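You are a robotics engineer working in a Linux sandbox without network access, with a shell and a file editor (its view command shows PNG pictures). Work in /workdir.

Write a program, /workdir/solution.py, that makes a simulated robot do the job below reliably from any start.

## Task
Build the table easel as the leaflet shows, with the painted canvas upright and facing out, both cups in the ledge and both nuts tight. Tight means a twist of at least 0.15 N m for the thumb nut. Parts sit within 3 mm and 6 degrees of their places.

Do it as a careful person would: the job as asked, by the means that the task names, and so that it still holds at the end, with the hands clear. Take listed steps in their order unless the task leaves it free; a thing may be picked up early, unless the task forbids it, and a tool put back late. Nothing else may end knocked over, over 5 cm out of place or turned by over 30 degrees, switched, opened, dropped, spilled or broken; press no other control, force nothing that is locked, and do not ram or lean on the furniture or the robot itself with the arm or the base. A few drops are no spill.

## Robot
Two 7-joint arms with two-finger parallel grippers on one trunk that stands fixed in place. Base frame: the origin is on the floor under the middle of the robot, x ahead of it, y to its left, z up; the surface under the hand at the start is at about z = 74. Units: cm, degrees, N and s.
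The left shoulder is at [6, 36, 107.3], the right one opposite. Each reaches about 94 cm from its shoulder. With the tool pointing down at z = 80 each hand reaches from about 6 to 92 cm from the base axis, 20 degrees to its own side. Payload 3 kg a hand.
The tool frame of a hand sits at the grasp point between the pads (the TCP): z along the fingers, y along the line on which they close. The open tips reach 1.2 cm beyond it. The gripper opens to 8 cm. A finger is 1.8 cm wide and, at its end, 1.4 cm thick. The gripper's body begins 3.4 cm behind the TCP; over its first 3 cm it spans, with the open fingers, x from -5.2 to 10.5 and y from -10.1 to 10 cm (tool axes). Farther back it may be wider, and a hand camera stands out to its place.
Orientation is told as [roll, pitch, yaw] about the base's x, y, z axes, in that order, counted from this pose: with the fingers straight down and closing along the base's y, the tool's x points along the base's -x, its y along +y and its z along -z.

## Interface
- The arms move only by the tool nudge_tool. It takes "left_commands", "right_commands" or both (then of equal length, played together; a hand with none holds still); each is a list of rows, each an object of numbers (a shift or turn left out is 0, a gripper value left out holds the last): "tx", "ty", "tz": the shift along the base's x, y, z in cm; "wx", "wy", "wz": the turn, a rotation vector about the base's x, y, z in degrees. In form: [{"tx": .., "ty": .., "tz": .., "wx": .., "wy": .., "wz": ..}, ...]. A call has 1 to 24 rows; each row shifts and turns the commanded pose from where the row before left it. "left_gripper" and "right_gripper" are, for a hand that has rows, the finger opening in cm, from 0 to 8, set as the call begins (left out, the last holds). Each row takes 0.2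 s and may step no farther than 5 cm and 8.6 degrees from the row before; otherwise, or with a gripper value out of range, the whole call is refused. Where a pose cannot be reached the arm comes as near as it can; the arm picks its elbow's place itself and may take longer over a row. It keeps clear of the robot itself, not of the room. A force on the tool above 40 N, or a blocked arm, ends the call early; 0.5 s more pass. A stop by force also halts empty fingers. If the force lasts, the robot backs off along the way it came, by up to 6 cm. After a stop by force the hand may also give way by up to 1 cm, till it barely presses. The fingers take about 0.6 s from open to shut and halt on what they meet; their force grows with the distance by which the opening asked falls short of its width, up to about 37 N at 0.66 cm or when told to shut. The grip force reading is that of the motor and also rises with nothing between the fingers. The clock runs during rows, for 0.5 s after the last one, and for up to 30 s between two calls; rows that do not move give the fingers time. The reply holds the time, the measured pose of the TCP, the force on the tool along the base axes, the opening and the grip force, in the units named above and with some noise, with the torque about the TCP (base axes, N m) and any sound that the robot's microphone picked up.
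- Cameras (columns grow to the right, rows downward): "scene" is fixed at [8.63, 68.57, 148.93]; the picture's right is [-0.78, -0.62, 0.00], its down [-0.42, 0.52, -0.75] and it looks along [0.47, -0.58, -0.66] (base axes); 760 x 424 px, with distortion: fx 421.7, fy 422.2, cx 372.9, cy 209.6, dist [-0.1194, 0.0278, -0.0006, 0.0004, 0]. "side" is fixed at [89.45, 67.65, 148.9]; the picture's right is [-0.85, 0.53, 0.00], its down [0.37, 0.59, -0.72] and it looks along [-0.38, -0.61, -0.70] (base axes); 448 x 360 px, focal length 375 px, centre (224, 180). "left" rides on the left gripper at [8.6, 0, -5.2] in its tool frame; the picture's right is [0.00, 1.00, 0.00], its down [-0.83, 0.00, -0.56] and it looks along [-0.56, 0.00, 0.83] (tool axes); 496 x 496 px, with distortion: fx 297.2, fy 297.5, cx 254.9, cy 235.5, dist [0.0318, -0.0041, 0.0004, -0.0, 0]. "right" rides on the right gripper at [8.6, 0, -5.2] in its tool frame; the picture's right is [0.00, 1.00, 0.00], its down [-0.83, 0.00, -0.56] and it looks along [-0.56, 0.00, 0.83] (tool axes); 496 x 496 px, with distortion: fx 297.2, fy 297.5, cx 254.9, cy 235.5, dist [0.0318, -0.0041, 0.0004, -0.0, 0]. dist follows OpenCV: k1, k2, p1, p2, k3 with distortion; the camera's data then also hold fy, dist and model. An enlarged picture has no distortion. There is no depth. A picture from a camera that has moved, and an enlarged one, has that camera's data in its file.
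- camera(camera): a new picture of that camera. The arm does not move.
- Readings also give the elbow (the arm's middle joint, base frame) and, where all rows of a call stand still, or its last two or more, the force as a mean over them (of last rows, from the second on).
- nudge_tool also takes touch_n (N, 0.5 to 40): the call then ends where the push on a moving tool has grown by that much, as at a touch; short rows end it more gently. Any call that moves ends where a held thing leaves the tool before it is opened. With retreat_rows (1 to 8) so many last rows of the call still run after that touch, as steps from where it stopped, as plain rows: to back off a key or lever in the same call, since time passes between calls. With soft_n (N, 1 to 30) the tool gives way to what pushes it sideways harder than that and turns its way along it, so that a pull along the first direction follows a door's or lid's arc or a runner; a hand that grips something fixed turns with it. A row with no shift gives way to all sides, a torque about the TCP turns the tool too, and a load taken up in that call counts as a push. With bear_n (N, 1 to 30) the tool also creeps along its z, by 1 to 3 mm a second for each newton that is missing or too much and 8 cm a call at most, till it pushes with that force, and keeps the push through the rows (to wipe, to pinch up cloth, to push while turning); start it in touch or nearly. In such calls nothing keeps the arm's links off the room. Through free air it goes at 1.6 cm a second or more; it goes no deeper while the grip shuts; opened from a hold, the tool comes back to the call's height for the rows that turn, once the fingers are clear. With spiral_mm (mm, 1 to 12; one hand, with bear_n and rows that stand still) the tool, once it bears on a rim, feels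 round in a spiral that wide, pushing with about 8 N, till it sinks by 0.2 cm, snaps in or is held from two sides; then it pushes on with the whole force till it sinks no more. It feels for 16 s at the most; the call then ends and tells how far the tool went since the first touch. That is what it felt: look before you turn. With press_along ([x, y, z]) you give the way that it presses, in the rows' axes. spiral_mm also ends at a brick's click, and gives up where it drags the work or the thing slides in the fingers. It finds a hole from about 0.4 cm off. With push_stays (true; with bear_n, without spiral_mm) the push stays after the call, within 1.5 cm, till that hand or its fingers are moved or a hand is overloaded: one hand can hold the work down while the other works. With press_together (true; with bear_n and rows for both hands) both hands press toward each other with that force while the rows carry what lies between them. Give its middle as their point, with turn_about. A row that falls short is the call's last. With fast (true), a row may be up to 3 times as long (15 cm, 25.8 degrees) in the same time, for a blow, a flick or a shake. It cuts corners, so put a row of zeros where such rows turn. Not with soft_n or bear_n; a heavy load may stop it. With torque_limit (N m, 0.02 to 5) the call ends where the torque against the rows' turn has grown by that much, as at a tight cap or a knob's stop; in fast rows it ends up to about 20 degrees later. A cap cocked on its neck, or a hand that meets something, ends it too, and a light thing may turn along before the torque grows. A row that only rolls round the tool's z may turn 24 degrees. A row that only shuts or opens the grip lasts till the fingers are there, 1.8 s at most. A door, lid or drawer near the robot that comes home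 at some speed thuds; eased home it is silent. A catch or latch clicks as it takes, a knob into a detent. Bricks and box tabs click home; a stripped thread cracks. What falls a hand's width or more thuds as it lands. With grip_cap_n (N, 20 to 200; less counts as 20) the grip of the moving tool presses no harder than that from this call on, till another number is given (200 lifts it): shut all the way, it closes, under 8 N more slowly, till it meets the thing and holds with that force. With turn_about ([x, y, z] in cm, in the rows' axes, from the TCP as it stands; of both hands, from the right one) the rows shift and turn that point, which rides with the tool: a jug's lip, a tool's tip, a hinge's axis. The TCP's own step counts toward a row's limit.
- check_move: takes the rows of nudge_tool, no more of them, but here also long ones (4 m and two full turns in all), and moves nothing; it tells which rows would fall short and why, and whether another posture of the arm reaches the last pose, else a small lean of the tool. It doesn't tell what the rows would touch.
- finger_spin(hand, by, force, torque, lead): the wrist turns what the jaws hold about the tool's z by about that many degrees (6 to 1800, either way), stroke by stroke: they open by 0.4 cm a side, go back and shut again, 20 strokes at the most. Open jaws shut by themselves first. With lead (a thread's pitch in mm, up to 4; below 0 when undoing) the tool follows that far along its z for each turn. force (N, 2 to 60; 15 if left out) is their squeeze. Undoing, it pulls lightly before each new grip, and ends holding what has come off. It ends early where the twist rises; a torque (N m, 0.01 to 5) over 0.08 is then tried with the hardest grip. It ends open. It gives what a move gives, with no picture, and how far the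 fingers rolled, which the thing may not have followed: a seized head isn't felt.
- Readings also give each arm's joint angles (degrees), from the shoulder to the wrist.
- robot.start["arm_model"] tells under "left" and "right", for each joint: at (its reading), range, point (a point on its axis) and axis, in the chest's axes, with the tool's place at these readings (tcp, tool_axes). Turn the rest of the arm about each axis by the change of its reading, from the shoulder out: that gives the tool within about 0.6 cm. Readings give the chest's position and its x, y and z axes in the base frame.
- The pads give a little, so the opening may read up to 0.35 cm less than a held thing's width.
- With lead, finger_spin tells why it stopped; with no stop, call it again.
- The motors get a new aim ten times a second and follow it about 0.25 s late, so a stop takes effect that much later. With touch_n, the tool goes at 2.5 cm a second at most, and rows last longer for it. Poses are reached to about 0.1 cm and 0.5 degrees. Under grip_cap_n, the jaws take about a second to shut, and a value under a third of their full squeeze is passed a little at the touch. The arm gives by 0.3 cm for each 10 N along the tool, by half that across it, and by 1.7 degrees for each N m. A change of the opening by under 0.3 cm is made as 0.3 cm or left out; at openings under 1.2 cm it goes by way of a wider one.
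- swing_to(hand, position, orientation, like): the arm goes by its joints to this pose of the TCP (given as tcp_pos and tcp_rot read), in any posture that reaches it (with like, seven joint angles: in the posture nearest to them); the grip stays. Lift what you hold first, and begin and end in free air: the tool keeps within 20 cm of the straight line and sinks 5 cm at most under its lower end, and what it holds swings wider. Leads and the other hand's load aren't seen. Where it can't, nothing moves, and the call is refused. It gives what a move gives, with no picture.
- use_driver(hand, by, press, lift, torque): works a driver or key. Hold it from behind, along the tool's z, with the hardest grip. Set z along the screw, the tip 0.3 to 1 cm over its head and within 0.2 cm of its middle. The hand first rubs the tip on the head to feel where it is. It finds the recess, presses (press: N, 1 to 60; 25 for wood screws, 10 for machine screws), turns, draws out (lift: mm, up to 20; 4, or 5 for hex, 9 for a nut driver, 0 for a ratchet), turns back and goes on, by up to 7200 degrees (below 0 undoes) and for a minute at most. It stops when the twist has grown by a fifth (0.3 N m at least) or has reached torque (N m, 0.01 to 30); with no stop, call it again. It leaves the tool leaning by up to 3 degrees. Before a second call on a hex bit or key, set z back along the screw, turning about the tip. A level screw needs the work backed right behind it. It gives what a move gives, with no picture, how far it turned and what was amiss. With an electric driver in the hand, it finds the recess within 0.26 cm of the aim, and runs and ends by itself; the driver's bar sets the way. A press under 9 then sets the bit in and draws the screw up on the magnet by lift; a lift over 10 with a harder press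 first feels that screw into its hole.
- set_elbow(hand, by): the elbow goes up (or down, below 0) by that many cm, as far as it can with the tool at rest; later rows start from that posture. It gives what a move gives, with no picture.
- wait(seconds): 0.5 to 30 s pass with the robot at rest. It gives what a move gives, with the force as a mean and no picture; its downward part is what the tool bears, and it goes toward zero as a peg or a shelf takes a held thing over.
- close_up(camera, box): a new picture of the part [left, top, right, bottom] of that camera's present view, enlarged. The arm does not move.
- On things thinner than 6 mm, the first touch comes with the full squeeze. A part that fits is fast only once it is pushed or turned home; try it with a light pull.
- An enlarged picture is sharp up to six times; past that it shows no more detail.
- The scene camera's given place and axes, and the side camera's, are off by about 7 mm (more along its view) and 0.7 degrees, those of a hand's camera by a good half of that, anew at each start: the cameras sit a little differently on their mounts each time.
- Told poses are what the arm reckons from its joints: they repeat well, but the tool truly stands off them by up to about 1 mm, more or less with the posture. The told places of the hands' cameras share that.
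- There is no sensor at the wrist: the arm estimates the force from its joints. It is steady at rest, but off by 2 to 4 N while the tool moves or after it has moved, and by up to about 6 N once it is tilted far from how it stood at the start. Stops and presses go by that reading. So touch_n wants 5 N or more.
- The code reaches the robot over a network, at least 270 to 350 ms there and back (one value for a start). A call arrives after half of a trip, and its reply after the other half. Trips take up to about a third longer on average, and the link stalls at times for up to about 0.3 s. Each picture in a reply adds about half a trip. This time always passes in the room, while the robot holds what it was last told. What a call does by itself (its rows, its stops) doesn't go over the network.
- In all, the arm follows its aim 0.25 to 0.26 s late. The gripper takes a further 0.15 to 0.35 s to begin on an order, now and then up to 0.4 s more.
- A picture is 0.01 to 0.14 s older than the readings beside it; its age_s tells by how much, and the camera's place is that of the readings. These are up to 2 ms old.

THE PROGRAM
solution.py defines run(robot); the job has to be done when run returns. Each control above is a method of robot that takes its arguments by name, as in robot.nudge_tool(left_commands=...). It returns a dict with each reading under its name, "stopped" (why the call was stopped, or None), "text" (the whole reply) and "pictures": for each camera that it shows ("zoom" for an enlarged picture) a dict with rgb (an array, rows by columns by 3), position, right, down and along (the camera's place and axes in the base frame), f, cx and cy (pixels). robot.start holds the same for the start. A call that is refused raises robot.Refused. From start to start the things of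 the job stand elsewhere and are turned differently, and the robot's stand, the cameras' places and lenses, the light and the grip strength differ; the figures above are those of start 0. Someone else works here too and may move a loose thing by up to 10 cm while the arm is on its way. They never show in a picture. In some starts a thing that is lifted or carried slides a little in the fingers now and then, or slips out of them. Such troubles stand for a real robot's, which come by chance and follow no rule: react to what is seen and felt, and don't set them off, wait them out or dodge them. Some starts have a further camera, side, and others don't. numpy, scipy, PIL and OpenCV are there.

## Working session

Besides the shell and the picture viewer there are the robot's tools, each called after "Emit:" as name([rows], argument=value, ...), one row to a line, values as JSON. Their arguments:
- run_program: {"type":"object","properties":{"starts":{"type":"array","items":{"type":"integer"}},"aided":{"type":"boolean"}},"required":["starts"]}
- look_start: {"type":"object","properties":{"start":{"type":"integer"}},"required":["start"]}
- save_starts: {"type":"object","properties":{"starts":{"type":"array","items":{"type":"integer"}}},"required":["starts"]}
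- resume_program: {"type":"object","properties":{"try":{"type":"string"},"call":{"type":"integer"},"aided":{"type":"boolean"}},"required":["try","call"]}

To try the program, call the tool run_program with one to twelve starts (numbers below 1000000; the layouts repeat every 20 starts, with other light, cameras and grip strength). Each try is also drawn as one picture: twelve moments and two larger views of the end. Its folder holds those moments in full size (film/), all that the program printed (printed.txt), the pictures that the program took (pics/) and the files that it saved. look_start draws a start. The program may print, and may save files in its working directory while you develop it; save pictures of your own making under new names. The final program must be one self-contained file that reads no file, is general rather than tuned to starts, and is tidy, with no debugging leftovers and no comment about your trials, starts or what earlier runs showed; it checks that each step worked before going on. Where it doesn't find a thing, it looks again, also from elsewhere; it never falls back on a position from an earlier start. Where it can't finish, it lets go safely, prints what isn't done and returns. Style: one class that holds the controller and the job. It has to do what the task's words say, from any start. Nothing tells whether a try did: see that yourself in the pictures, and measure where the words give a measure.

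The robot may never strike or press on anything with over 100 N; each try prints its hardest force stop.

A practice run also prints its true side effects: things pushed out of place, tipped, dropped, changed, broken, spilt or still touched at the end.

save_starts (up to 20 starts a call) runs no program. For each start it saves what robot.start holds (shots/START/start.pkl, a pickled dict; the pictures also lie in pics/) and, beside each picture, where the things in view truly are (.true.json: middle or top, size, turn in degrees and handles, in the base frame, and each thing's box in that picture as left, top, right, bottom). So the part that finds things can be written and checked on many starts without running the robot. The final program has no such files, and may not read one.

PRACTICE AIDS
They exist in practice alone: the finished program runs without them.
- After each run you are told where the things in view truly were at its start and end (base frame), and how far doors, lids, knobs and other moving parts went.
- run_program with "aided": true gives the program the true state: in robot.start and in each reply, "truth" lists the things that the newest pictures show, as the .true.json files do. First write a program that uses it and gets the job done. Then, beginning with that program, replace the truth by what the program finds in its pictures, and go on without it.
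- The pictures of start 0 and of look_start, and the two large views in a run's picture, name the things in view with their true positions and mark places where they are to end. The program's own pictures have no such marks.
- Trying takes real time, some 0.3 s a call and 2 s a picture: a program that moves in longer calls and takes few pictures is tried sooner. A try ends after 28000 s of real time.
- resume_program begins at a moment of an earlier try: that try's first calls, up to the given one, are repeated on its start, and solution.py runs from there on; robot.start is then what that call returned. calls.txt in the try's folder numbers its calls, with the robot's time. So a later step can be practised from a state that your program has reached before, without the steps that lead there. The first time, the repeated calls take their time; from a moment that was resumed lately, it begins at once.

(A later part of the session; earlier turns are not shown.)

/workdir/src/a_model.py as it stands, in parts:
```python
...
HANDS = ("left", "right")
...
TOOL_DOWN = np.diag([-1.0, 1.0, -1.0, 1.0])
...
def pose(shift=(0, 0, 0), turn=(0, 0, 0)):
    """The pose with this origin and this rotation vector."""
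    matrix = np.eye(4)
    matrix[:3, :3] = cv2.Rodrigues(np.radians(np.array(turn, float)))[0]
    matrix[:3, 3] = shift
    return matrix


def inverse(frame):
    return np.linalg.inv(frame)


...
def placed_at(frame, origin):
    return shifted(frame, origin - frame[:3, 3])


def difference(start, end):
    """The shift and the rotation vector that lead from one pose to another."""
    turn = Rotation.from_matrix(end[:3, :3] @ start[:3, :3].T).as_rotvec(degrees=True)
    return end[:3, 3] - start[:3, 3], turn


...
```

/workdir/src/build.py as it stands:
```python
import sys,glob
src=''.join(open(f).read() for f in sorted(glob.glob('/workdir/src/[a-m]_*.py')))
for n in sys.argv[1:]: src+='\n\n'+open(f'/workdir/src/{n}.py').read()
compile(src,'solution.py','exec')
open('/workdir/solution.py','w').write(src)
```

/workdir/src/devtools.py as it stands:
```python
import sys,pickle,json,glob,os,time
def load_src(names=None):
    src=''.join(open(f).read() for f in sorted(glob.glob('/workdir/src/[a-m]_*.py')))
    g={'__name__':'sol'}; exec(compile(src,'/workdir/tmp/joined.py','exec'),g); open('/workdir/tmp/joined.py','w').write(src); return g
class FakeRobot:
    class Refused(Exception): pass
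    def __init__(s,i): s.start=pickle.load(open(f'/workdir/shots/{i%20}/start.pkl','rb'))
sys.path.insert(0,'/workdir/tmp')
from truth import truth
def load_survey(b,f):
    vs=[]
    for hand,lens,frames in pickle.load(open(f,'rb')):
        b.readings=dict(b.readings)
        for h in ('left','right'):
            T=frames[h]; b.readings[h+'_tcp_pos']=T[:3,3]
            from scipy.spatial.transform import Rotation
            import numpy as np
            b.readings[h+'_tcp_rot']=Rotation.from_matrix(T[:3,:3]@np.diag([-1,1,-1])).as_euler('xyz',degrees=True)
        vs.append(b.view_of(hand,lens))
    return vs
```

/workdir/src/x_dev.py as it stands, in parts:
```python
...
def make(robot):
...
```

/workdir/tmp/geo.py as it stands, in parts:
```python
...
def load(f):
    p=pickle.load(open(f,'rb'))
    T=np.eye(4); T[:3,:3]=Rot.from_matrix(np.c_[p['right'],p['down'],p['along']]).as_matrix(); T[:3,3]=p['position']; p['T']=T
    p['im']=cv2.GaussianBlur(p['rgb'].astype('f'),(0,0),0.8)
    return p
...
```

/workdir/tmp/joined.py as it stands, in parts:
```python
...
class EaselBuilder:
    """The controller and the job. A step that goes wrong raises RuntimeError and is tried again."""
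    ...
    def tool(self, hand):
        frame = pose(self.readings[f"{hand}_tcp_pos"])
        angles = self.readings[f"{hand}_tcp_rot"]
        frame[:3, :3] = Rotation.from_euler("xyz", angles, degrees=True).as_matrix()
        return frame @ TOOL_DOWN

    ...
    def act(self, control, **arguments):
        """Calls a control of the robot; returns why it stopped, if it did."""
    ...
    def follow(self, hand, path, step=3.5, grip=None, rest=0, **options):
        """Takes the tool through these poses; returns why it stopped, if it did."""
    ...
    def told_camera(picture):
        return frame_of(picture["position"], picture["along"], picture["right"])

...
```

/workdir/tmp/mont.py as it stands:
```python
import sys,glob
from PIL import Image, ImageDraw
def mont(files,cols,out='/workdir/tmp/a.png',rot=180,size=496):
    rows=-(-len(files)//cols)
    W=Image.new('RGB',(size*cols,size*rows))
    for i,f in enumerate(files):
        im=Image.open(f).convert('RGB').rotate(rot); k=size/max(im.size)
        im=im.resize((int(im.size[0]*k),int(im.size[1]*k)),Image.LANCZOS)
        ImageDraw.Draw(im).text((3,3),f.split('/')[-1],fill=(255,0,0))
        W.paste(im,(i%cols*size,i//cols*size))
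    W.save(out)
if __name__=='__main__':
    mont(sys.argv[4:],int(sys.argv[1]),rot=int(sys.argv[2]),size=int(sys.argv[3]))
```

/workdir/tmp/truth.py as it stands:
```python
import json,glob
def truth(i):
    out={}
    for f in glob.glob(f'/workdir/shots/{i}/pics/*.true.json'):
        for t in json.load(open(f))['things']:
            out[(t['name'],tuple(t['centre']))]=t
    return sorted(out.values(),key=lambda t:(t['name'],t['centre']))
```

Emit:
run_program(starts=[10])

```text
start 10: the program ran to its end; ended at 294 s after 126 calls; force stops 0; side effects: none; picture: runs/010_start10/film.png
truly, at the start (base frame, cm): easel base middle [60.1, 12.1, 76.2], turned -90.0 degrees; front stretcher middle [55.6, 34.0, 75.8], turned -90.0 degrees; upright middle [45.9, 37.5, 75.8], turned -155.0 degrees; corner brace middle [47.4, -2.0, 75.6], turned -110.0 degrees; corner brace middle [47.4, -9.7, 75.6], turned -110.0 degrees; upright middle [50.9, 37.5, 75.8], turned -155.0 degrees; corner brace middle [47.5, -17.4, 75.6], turned -110.0 degrees; corner brace middle [47.5, -25.1, 75.6], turned -110.0 degrees; canvas ledge middle [73.7, 39.2, 75.7], turned 65.0 degrees; painted canvas middle [69.7, -9.9, 82.4], turned -90.0 degrees; clamp rail middle [61.5, -9.4, 75.8], turned -90.0 degrees; dipper cup middle [75.9, 5.8, 75.7], turned 18.0 degrees; dipper cup middle [39.0, 8.6, 75.5], turned 93.0 degrees; thumb nut middle [47.6, 5.9, 75.5], turned -43.0 degrees; thumb nut middle [55.4, 0.4, 75.5], turned -7.0 degrees; long grey parts board middle [58.1, 12.1, 75.0], turned -90.0 degrees
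truly, at the end (base frame, cm): easel base middle [53.5, 14.7, 76.2], turned -89.0 degrees; front stretcher middle [45.9, 14.6, 77.8], turned 91.0 degrees; upright middle [45.9, 37.5, 75.8], turned -98.0 degrees; corner brace middle [47.4, -2.0, 75.6], turned -108.0 degrees; corner brace middle [47.4, -9.7, 75.6], turned -108.0 degrees; upright middle [50.9, 37.5, 75.8], turned -98.0 degrees; corner brace middle [47.5, -17.4, 75.6], turned -108.0 degrees; corner brace middle [47.5, -25.1, 75.6], turned -108.0 degrees; canvas ledge middle [73.7, 39.2, 75.7], turned 65.0 degrees; painted canvas middle [69.7, -9.9, 82.4], turned -90.0 degrees; clamp rail middle [61.5, -9.4, 75.8], turned -90.0 degrees; dipper cup middle [75.9, 5.8, 75.7], turned 18.0 degrees; dipper cup middle [39.0, 8.6, 75.5], turned 93.0 degrees; thumb nut middle [54.1, -6.0, 75.5], turned -44.0 degrees; thumb nut middle [54.1, -12.1, 75.5], turned -11.0 degrees; long grey parts board middle [58.1, 12.1, 75.0], turned -90.0 degrees
2 -0.5 -0. ] sd [0.   0.01 0.01]
[92]   nudge_tool left {'touch_n': 8} -> None F [-0.5, 0.3, 0.5] at [55.05 37.85 76.45] op 2.52
[95]   fit stretcher@left v95 sup [0.95] n=51 d [ 0.03 -0.06 -0.02] [-0.1 -0.1 -0.3] sd [0.02 0.01 0.01]
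[98]   fit stretcher@left v98 sup [0.83] n=45 d [0.01 0.01 0.  ] [-0.2 -0.1  0. ] sd [0.02 0.01 0.01]
[98] take stretcher right at [56.3 -4.8 96.5] z [-0.24  0.7  -0.67] x [-0.66  0.39  0.64]
[100]   fit stretcher@left v100 sup [0.91] n=30 d [ 0.26 -0.02  0.11] [ 0.1 -0.2 -1.3] sd [0.01 0.01 0.06]
[102]   fit stretcher@left v102 sup [0.74 0.95] n=56 d [-0.04  0.06 -0.02] [ 0. -0.  0.] sd [0.01 0.01 0.03]
[104]   nudge_tool right {'touch_n': 8} -> None F [0.3, -0.8, -0.3] at [56.54 -4.97 96.41] op 3.39
[110]   fit stretcher@right v110 sup [0.74] n=31 d [-0.19  0.03  0.01] [-0.1 -0.4 -0. ] sd [0.01 0.   0.02]
[113]   fit stretcher@right v113 sup [0.75] n=32 d [ 0.13 -0.   -0.01] [-0.1 -0.1  0.1] sd [0.01 0.   0.02]
[113]   fit base@None v113 sup [0.96] n=149 d [0.08 0.02 0.08] [-0.  -0.1 -0.2] sd [0.01 0.01 0.01]
[115]   fit stretcher@right v115 sup [0.72] n=31 d [ 0.    0.   -0.01] [-0.   0.1 -0.1] sd [0.01 0.01 0.02]
[115]   fit base@None v115 sup [0.95 0.93] n=265 d [-0.03 -0.01  0.03] [-0.  -0.1 -0. ] sd [0.   0.   0.01]
[117]   fit stretcher@right v117 sup [0.74] n=31 d [ 0.  0. -0.] [-0.  0.  0.] sd [0.01 0.   0.02]
[117]   fit base@None v117 sup [0.96 0.94 0.93] n=387 d [-0.    0.   -0.01] [ 0. -0.  0.] sd [0.02 0.02 0.02]
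[120]   shortfall 1.35
[121]   nudge_tool right {'touch_n': 8} -> stopped in row 5 (right hand): the force on the tool changed by as much as was asked; the commanded pose now lies on the row's line, as far along as the tool got F [0.4, -1.3, 0.8] at [45.7  14.73 79.79] op 1.74
[121]   shortfall 1.01
[122]   nudge_tool right {'bear_n': 12, 'spiral_mm': 4, 'press_along': [0, 0, -1]} -> stopped in row 4 (right hand): it sank and bears again, or is held from two sides; the commanded pose is now the measured one F [-0.8, -1.4, 1.1] at [45.87 14.9  78.77] op 1.74
[122]    text: ["right joints allow a turn about the tool's z of: [190.0, -200.0]", 'the right tool went since the first touch: [0.13, 0.17, -1.01]', 'stopped in row 4 (right hand): it sank and bears again, or is held from two sides; the commanded pose is now the measured one']
[123]   nudge_tool right {'bear_n': 20, 'press_along': [0, 0, -1]} -> None F [-6.0, -8.6, 18.9] at [45.89 14.92 78.77] op 1.74
[123]   shortfall -0.01
== 1 at call 126 cpu 44
```

```bash
cd /workdir && head -60 runs/010_start10/printed.txt | cut -c1-230; tail -5 runs/010_start10/calls.txt | cut -c1-200
```

```text
[25]   fit base@None v25 sup [0.96 0.98 0.96 0.96 0.97] n=1298 d [-0.14  0.15  0.12] [ 0.3 -0.2  0.1] sd [0.02 0.02 0.09]
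[25]   fit base@None v25 sup [0.97 0.98 0.96 0.96 0.97] n=1322 d [-0.  0.  0.] [ 0. -0.  0.] sd [0.02 0.02 0.08]
[37]   fit rail@None v37 sup [0.77 0.93 0.98 0.87 0.93] n=363 d [-0.32  0.47  0.17] [0.1 1.2 0. ] sd [0.02 0.02 0.09]
[37]   fit rail@None v37 sup [0.77 0.93 0.98 0.9  0.93] n=365 d [-0.  0.  0.] [-0.  0.  0.] sd [0.02 0.02 0.09]
board [57.9 12.  74.4]; leaflet [94.6  4.4 87.2]; canvas [ 69.6 -10.   82.2]; base [60.  12.  76.1]; ledge [73.6 39.1 75.7]; rail [61.4 -9.6 75.8]; upright [45.8 37.5 75.5]; upright [50.9 37.6 75.5]; stretcher [55.4 34.  75.8]; br
left (array([-0.18, -0.12, -0.04]), array([-0.13,  0.16,  0.06]))
right (array([ 0.21, -0.33, -0.25]), array([-0.04,  0.16,  0.01]))
== -1 at call 37 cpu 34
[37] take nut right at [47.5  5.9 76. ] z [ 0.04 -0.04 -1.  ] x [ 0.87 -0.5   0.05]
[39]   fit nut@None v39 sup [0.82] n=56 d [-0.01 -0.07  0.42] [ 1.8  0.7 -0.3] sd [0.01 0.01 0.02]
[41]   fit nut@None v41 sup [0.83 0.9 ] n=121 d [ 0.03 -0.02  0.07] [0.6 0.5 1. ] sd [0.01 0.   0.01]
[43]   nudge_tool right {'touch_n': 8} -> None F [0.5, -0.9, -1.7] at [47.58  5.76 76.5 ] op 4.0
[46]   fit nut@right v46 sup [0.98] n=50 d [-0.1   0.04  0.06] [-0.  -0.9 -0. ] sd [0.01 0.   0.01]
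[48]   fit nut@right v48 sup [0.98] n=50 d [-0.01  0.    0.01] [ 0.  -0.1 -0. ] sd [0.01 0.   0.01]
[50]   nudge_tool right {'touch_n': 5} -> stopped in row 7 (right hand): the force on the tool changed by as much as was asked; the commanded pose now lies on the row's line, as far along as the tool got F [0.0, -1.8, -0.2] at [54
[52] take nut right at [55.4  0.3 75.9] z [ 0.01  0.01 -1.  ] x [ 0.51 -0.86 -0.01]
[54]   fit nut@None v54 sup [0.79] n=54 d [-0.05 -0.01  0.53] [-0.7 -0.4  2. ] sd [0.01 0.01 0.02]
[56]   fit nut@None v56 sup [0.7  0.82] n=106 d [-0.02  0.02 -0.05] [0.4 0.3 1.1] sd [0.   0.01 0.01]
[58]   nudge_tool right {'touch_n': 8} -> None F [-0.5, -0.3, -0.6] at [55.32  0.39 76.35] op 4.0
[61]   fit nut@right v61 sup [0.98] n=49 d [-0.06  0.04 -0.02] [-0.6 -0.2  0. ] sd [0.02 0.   0.01]
[63]   fit nut@right v63 sup [0.98] n=49 d [ 0.02  0.   -0.01] [-0.2  0.2  0. ] sd [0.02 0.   0.01]
[65]   nudge_tool right {'touch_n': 5} -> stopped in row 6 (right hand): the force on the tool changed by as much as was asked; the commanded pose now lies on the row's line, as far along as the tool got F [0.2, -1.0, -0.7] at [ 5
[67] take base right at [60.  12.  76.3] z [-0.  0. -1.] x [ 0. -1. -0.]
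[69]   fit base@None v69 sup [0.96] n=240 d [0.01 0.02 0.08] [-0.2 -0.3 -0.2] sd [0. 0. 0.]
[71]   fit base@None v71 sup [0.96 0.93] n=418 d [-0.01  0.    0.01] [ 0. -0. -0.] sd [0. 0. 0.]
[73]   nudge_tool right {'touch_n': 8} -> None F [0.0, -1.6, -0.6] at [59.98 12.05 76.39] op 4.82
[76]   fit base@right v76 sup [0.91] n=93 d [-0.12  0.04 -0.  ] [-0.  -0.2  0.2] sd [0.01 0.01 0.  ]
[78]   fit base@right v78 sup [0.92] n=94 d [ 0.01 -0.   -0.01] [0.  0.1 0. ] sd [0.01 0.   0.01]
[80]   nudge_tool right {'touch_n': 5} -> stopped in row 6 (right hand): the force on the tool changed by as much as was asked; the commanded pose now lies on the row's line, as far along as the tool got F [-0.6, -1.6, -1.6] at [5
[84]   fit base@None v84 sup [0.92] n=236 d [-0.07 -0.13  0.03] [-0.  -0.   0.2] sd [0.   0.01 0.01]
== 0 at call 84 cpu 39
[85] take stretcher left at [54.9 37.8 76.6] z [-0.03 -0.42 -0.91] x [ 0.02 -0.91  0.42]
[88]   fit stretcher@None v88 sup [0.96] n=76 d [ 0.07  0.05 -0.05] [ 0.1 -2.  -0. ] sd [0.   0.01 0.01]
[90]   fit stretcher@None v90 sup [0.96 0.95] n=135 d [ 0. -0.  0.] [-0.2 -0.5 -0. ] sd [0.   0.01 0.01]
[92]   nudge_tool left {'touch_n': 8} -> None F [-0.5, 0.3, 0.5] at [55.05 37.85 76.45] op 2.52
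[95]   fit stretcher@left v95 sup [0.95] n=51 d [ 0.03 -0.06 -0.02] [-0.1 -0.1 -0.3] sd [0.02 0.01 0.01]
[98]   fit stretcher@left v98 sup [0.83] n=45 d [0.01 0.01 0.  ] [-0.2 -0.1  0. ] sd [0.02 0.01 0.01]
[98] take stretcher right at [56.3 -4.8 96.5] z [-0.24  0.7  -0.67] x [-0.66  0.39  0.64]
[100]   fit stretcher@left v100 sup [0.91] n=30 d [ 0.26 -0.02  0.11] [ 0.1 -0.2 -1.3] sd [0.01 0.01 0.06]
[102]   fit stretcher@left v102 sup [0.74 0.95] n=56 d [-0.04  0.06 -0.02] [ 0. -0.  0.] sd [0.01 0.01 0.03]
[104]   nudge_tool right {'touch_n': 8} -> None F [0.3, -0.8, -0.3] at [56.54 -4.97 96.41] op 3.39
[110]   fit stretcher@right v110 sup [0.74] n=31 d [-0.19  0.03  0.01] [-0.1 -0.4 -0. ] sd [0.01 0.   0.02]
[113]   fit stretcher@right v113 sup [0.75] n=32 d [ 0.13 -0.   -0.01] [-0.1 -0.1  0.1] sd [0.01 0.   0.02]
[113]   fit base@None v113 sup [0.96] n=149 d [0.08 0.02 0.08] [-0.  -0.1 -0.2] sd [0.01 0.01 0.01]
[115]   fit stretcher@right v115 sup [0.72] n=31 d [ 0.    0.   -0.01] [-0.   0.1 -0.1] sd [0.01 0.01 0.02]
[115]   fit base@None v115 sup [0.95 0.93] n=265 d [-0.03 -0.01  0.03] [-0.  -0.1 -0. ] sd [0.   0.   0.01]
[117]   fit stretcher@right v117 sup [0.74] n=31 d [ 0.  0. -0.] [-0.  0.  0.] sd [0.01 0.   0.02]
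[117]   fit base@None v117 sup [0.96 0.94 0.93] n=387 d [-0.    0.   -0.01] [ 0. -0.  0.] sd [0.02 0.02 0.02]
[120]   shortfall 1.35
[121]   nudge_tool right {'touch_n': 8} -> stopped in row 5 (right hand): the force on the tool changed by as much as was asked; the commanded pose now lies on the row's line, as far along as the tool got F [0.4, -1.3, 0.8] at [45
[121]   shortfall 1.01
[122]   nudge_tool right {'bear_n': 12, 'spiral_mm': 4, 'press_along': [0, 0, -1]} -> stopped in row 4 (right hand): it sank and bears again, or is held from two sides; the commanded pose is now the measured one F [-0.8, -1.4, 1.1
[122]    text: ["right joints allow a turn about the tool's z of: [190.0, -200.0]", 'the right tool went since the first touch: [0.13, 0.17, -1.01]', 'stopped in row 4 (right hand): it sank and bears again, or is held from two sid
[123]   nudge_tool right {'bear_n': 20, 'press_along': [0, 0, -1]} -> None F [-6.0, -8.6, 18.9] at [45.89 14.92 78.77] op 1.74
[123]   shortfall -0.01
== 1 at call 126 cpu 44
122 285.7 s nudge_tool
123 287.8 s nudge_tool
124 291.2 s nudge_tool
125 293.0 s nudge_tool
126 293.4 s close_up
```

View /workdir/runs/010_start10/film.png

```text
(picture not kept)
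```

```bash
cd /workdir && python3 tmp/mont.py 3 0 600 runs/010_start10/o{102,110,117}.png && cat > tmp/t7.py <<'E'
import sys; sys.path.insert(0,'src')
from devtools import *
globals().update(load_src()); np.set_printoptions(precision=2,suppress=True,linewidth=150)
for f in sorted(glob.glob(sys.argv[1]+'/v*.pkl'))[::3]:
    hand,pic,st=pickle.load(open(f,'rb')); st=pickle.loads(st); r=st['readings']
    T=pose(r[hand+'_tcp_pos']); T[:3,:3]=Rotation.from_euler('xyz',r[hand+'_tcp_rot'],degrees=True).as_matrix(); T=T@TOOL_DOWN
    M=inverse(T)@EaselBuilder.told_camera(pic)
    print(f[-8:],hand,M[:3,3],difference(st['d']['mount'][hand],M))
E
python3 tmp/t7.py runs/010_start10
```

```text
v003.pkl left [ 8.83 -0.16 -5.25] (array([ 0.09, -0.12, -0.02]), array([-0.16,  0.07, -0.07]))
v010.pkl right [ 8.68 -0.06 -5.2 ] (array([ 0.04, -0.03,  0.02]), array([-0.09,  0.03,  0.02]))
v017.pkl left [ 8.73  0.1  -5.23] (array([-0.01,  0.14,  0.  ]), array([0.05, 0.  , 0.02]))
v023.pkl left [ 8.64 -0.11 -5.26] (array([-0.1 , -0.07, -0.03]), array([-0.06,  0.05, -0.07]))
v031.pkl right [ 8.63 -0.04 -5.2 ] (array([-0.01, -0.01,  0.02]), array([-0.11,  0.03,  0.05]))
v037.pkl right [ 8.61  0.08 -5.23] (array([-0.03,  0.11, -0.01]), array([-0.  ,  0.05,  0.11]))
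v046.pkl right [ 8.64  0.06 -5.21] (array([0.  , 0.09, 0.01]), array([ 0.11,  0.11, -0.07]))
v056.pkl right [ 8.67  0.08 -5.23] (array([ 0.03,  0.11, -0.01]), array([ 0.11,  0.07, -0.06]))
v069.pkl right [ 8.7   0.04 -5.18] (array([0.06, 0.07, 0.04]), array([ 0.02,  0.02, -0.07]))
v078.pkl right [ 8.71  0.05 -5.19] (array([0.07, 0.08, 0.03]), array([ 0.09,  0.04, -0.01]))
v090.pkl left [ 8.71  0.11 -5.18] (array([-0.03,  0.15,  0.05]), array([-0.03, -0.03,  0.03]))
v100.pkl right [ 8.58 -0.06 -5.23] (array([-0.06, -0.03, -0.01]), array([-0.23, -0.06, -0.15]))
v113.pkl right [ 8.68  0.   -5.19] (array([0.04, 0.03, 0.03]), array([ 0.  , -0.01,  0.03]))
v126.pkl right [ 8.66  0.06 -5.27] (array([ 0.02,  0.09, -0.05]), array([ 0.07, -0.01, -0.02]))
```

View /workdir/tmp/a.png

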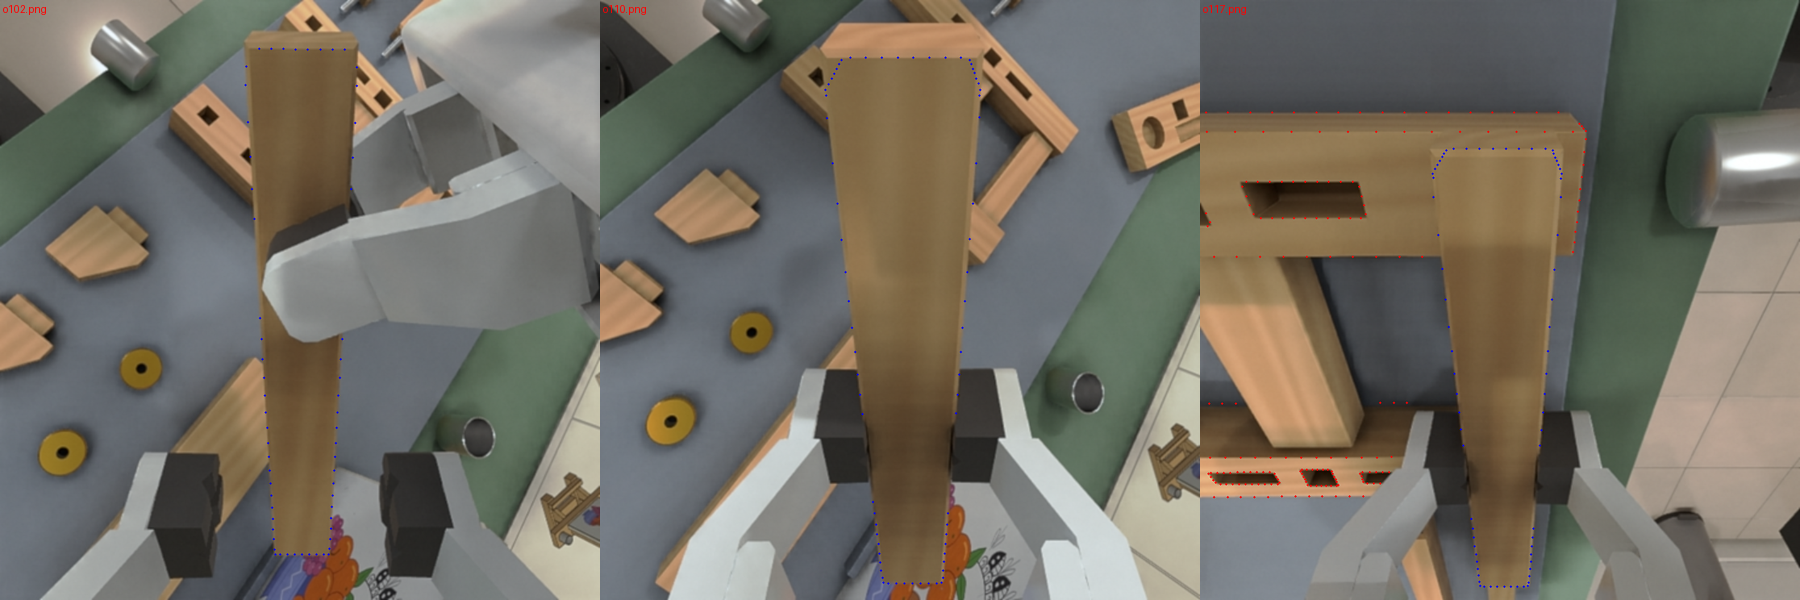

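```bash
cd /workdir && cat > tmp/t8.py <<'E'
import sys; sys.path.insert(0,'src')
from devtools import *
globals().update(load_src()); np.set_printoptions(precision=3,suppress=True,linewidth=150)
M=[]
for i in range(20):
    b=EaselBuilder(FakeRobot(i))
    for h in HANDS:
        m=b.mount[h]; M.append(np.r_[m[:3,3],Rotation.from_matrix(m[:3,:3]).as_euler('xyz',degrees=True)])
M=np.array(M); print(M[:6]); print(M.mean(0),M.std(0))
E
python3 tmp/t8.py
cat > src/x_t.py <<'E'
def run(robot):
    b=make(robot)
    for k,(d,t) in enumerate([((0,-10,0),(0,0,0)),((-10,0,0),(0,0,0)),((0,0,-8),(0,0,0)),((0,10,0),(0,0,40)),((0,0,3),(0,20,0)),((0.5,0,0),(0,0,0))]):
        T=b.tool('left'); G=placed_at(pose(turn=t)@T,T[:3,3]+d)
        b.follow('left',[G])
        out=[]
        for i in range(3):
            r=b.tool('left')
            c=b.told_camera(robot.close_up(camera='left',box=[0,0,40,40])['pictures']['zoom'])@inverse(b.mount['left'])
            print(k,i,'read',*difference(G,r),'cam',*difference(G,c))
            b.act('wait',seconds=0.5)
        b.act('camera',camera='left'); c=b.told_camera(b.readings['pictures']['left'])@inverse(b.mount['left'])
        print(k,'c','read',*difference(G,b.tool('left')),'cam',*difference(G,c))
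E
python3 src/build.py x_dev x_t
```

```text
[[  8.7     0.06   -5.23  -34.187   0.065  89.993]
 [  8.69    0.019  -5.19  -34.175  -0.01   90.041]
 [  8.79    0.08   -5.24  -34.216  -0.002  89.875]
 [  8.7     0.005  -5.23  -34.245   0.046  89.934]
 [  8.68    0.03   -5.12  -34.241   0.041  90.051]
 [  8.69   -0.01   -5.25  -34.224   0.01   90.087]]
[  8.664   0.02   -5.222 -34.225   0.019  89.981] [0.06  0.056 0.025 0.056 0.044 0.058]
```

Emit:
run_program(starts=[10])

```text
start 10: the program ran to its end; ended at 47 s after 48 calls; force stops 0; side effects: none; picture: runs/011_start10/film.png
truly, at the start (base frame, cm): easel base middle [60.1, 12.1, 76.2], turned -90.0 degrees; front stretcher middle [55.6, 34.0, 75.8], turned -90.0 degrees; upright middle [45.9, 37.5, 75.8], turned -155.0 degrees; corner brace middle [47.4, -2.0, 75.6], turned -110.0 degrees; corner brace middle [47.4, -9.7, 75.6], turned -110.0 degrees; upright middle [50.9, 37.5, 75.8], turned -155.0 degrees; corner brace middle [47.5, -17.4, 75.6], turned -110.0 degrees; corner brace middle [47.5, -25.1, 75.6], turned -110.0 degrees; canvas ledge middle [73.7, 39.2, 75.7], turned 65.0 degrees; painted canvas middle [69.7, -9.9, 82.4], turned -90.0 degrees; clamp rail middle [61.5, -9.4, 75.8], turned -90.0 degrees; dipper cup middle [75.9, 5.8, 75.7], turned 18.0 degrees; dipper cup middle [39.0, 8.6, 75.5], turned 93.0 degrees; thumb nut middle [47.6, 5.9, 75.5], turned -43.0 degrees; thumb nut middle [55.4, 0.4, 75.5], turned -7.0 degrees; long grey parts board middle [58.1, 12.1, 75.0], turned -90.0 degrees
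truly, at the end (base frame, cm): easel base middle [60.1, 12.1, 76.2], turned -90.0 degrees; front stretcher middle [55.6, 34.0, 75.8], turned -90.0 degrees; upright middle [45.9, 37.5, 75.8], turned -155.0 degrees; corner brace middle [47.4, -2.0, 75.6], turned -110.0 degrees; corner brace middle [47.4, -9.7, 75.6], turned -110.0 degrees; upright middle [50.9, 37.5, 75.8], turned -155.0 degrees; corner brace middle [47.5, -17.4, 75.6], turned -110.0 degrees; corner brace middle [47.5, -25.1, 75.6], turned -110.0 degrees; canvas ledge middle [73.7, 39.2, 75.7], turned 65.0 degrees; painted canvas middle [69.7, -9.9, 82.4], turned -90.0 degrees; clamp rail middle [61.5, -9.4, 75.8], turned -90.0 degrees; dipper cup middle [75.9, 5.8, 75.7], turned 18.0 degrees; dipper cup middle [39.0, 8.6, 75.5], turned 93.0 degrees; thumb nut middle [47.6, 5.9, 75.5], turned -43.0 degrees; thumb nut middle [55.4, 0.4, 75.5], turned -7.0 degrees; long grey parts board middle [58.1, 12.1, 75.0], turned -90.0 degrees
0 0 read [ 0.    0.06 -0.03] [0.2 0.  0.1] cam [ 0.01 -0.02 -0.01] [ 0.01  0.01 -0.03]
0 1 read [-0.01  0.01 -0.01] [0. 0. 0.] cam [ 0.01  0.01 -0.01] [-0.01  0.01 -0.02]
0 2 read [-0.01  0.01 -0.01] [0. 0. 0.] cam [ 0.01  0.01 -0.01] [-0.01  0.   -0.02]
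0 c read [-0.01  0.01 -0.01] [0. 0. 0.] cam [ 0.01  0.01 -0.01] [-0.01  0.01 -0.02]
1 0 read [-0.02 -0.01  0.05] [ 0.  -0.1  0. ] cam [-0.   -0.03  0.03] [ 0.    0.01 -0.01]
1 1 read [-0.02 -0.01  0.03] [0. 0. 0.] cam [-0.   -0.03  0.03] [ 0.01  0.01 -0.02]
1 2 read [-0.02 -0.01  0.03] [0. 0. 0.] cam [-0.   -0.03  0.03] [ 0.01  0.01 -0.02]
1 c read [-0.02 -0.01  0.03] [0. 0. 0.] cam [-0.   -0.03  0.03] [ 0.01  0.01 -0.02]
2 0 read [ 0.03 -0.01 -0.06] [0.  0.1 0. ] cam [ 0.03 -0.04 -0.06] [ 0.01  0.03 -0.01]
2 1 read [ 0.04 -0.02 -0.04] [0. 0. 0.] cam [ 0.03 -0.03 -0.04] [0.01 0.01 0.  ]
2 2 read [ 0.04 -0.02 -0.04] [0. 0. 0.] cam [ 0.03 -0.03 -0.04] [0.01 0.01 0.  ]
2 c read [ 0.04 -0.02 -0.04] [0. 0. 0.] cam [ 0.03 -0.03 -0.04] [0.   0.01 0.  ]
3 0 read [-0.01  0.03 -0.02] [-0.23 -0.19  0.2 ] cam [-0.05  0.06  0.01] [-0.19 -0.21  0.06]
3 1 read [-0.01  0.01 -0.02] [-0.09 -0.21 -0.  ] cam [-0.05  0.06  0.01] [-0.18 -0.21  0.04]
3 2 read [-0.01  0.01 -0.02] [-0.09 -0.21 -0.  ] cam [-0.04  0.06  0.01] [-0.18 -0.21  0.04]
3 c read [-0.01  0.01 -0.02] [-0.09 -0.21 -0.  ] cam [-0.04  0.06  0.01] [-0.18 -0.21  0.04]
4 0 read [0.02 0.08 0.07] [ 0.09  0.1  -0.18] cam [-0.03  0.11  0.02] [ 0.08  0.15 -0.1 ]
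4 1 read [0.04 0.07 0.05] [ 0.09  0.1  -0.08] cam [-0.02  0.11  0.02] [ 0.08  0.13 -0.12]
4 2 read [0.04 0.06 0.05] [ 0.09  0.1  -0.08] cam [-0.02  0.11  0.02] [ 0.08  0.13 -0.12]
4 c read [0.04 0.07 0.05] [ 0.09  0.1  -0.08] cam [-0.02  0.11  0.02] [ 0.09  0.13 -0.12]
5 0 read [-0.01  0.    0.  ] [-0.   0.  -0.1] cam [-0.09  0.07 -0.03] [ 0.01  0.05 -0.04]
5 1 read [-0.03  0.01 -0.03] [0. 0. 0.] cam [-0.09  0.06 -0.03] [ 0.01  0.04 -0.05]
5 2 read [-0.03  0.01 -0.03] [0. 0. 0.] cam [-0.09  0.06 -0.02] [ 0.01  0.04 -0.05]
5 c read [-0.03  0.01 -0.03] [0. 0. 0.] cam [-0.09  0.06 -0.03] [ 0.01  0.04 -0.05]
```

```bash
cd /workdir && python3 tmp/mont.py 4 0 480 runs/006_start0/d{3,7,5,6}.png runs/010_start10/o{090,095,061,076}.png
```

```text
(no output)
```

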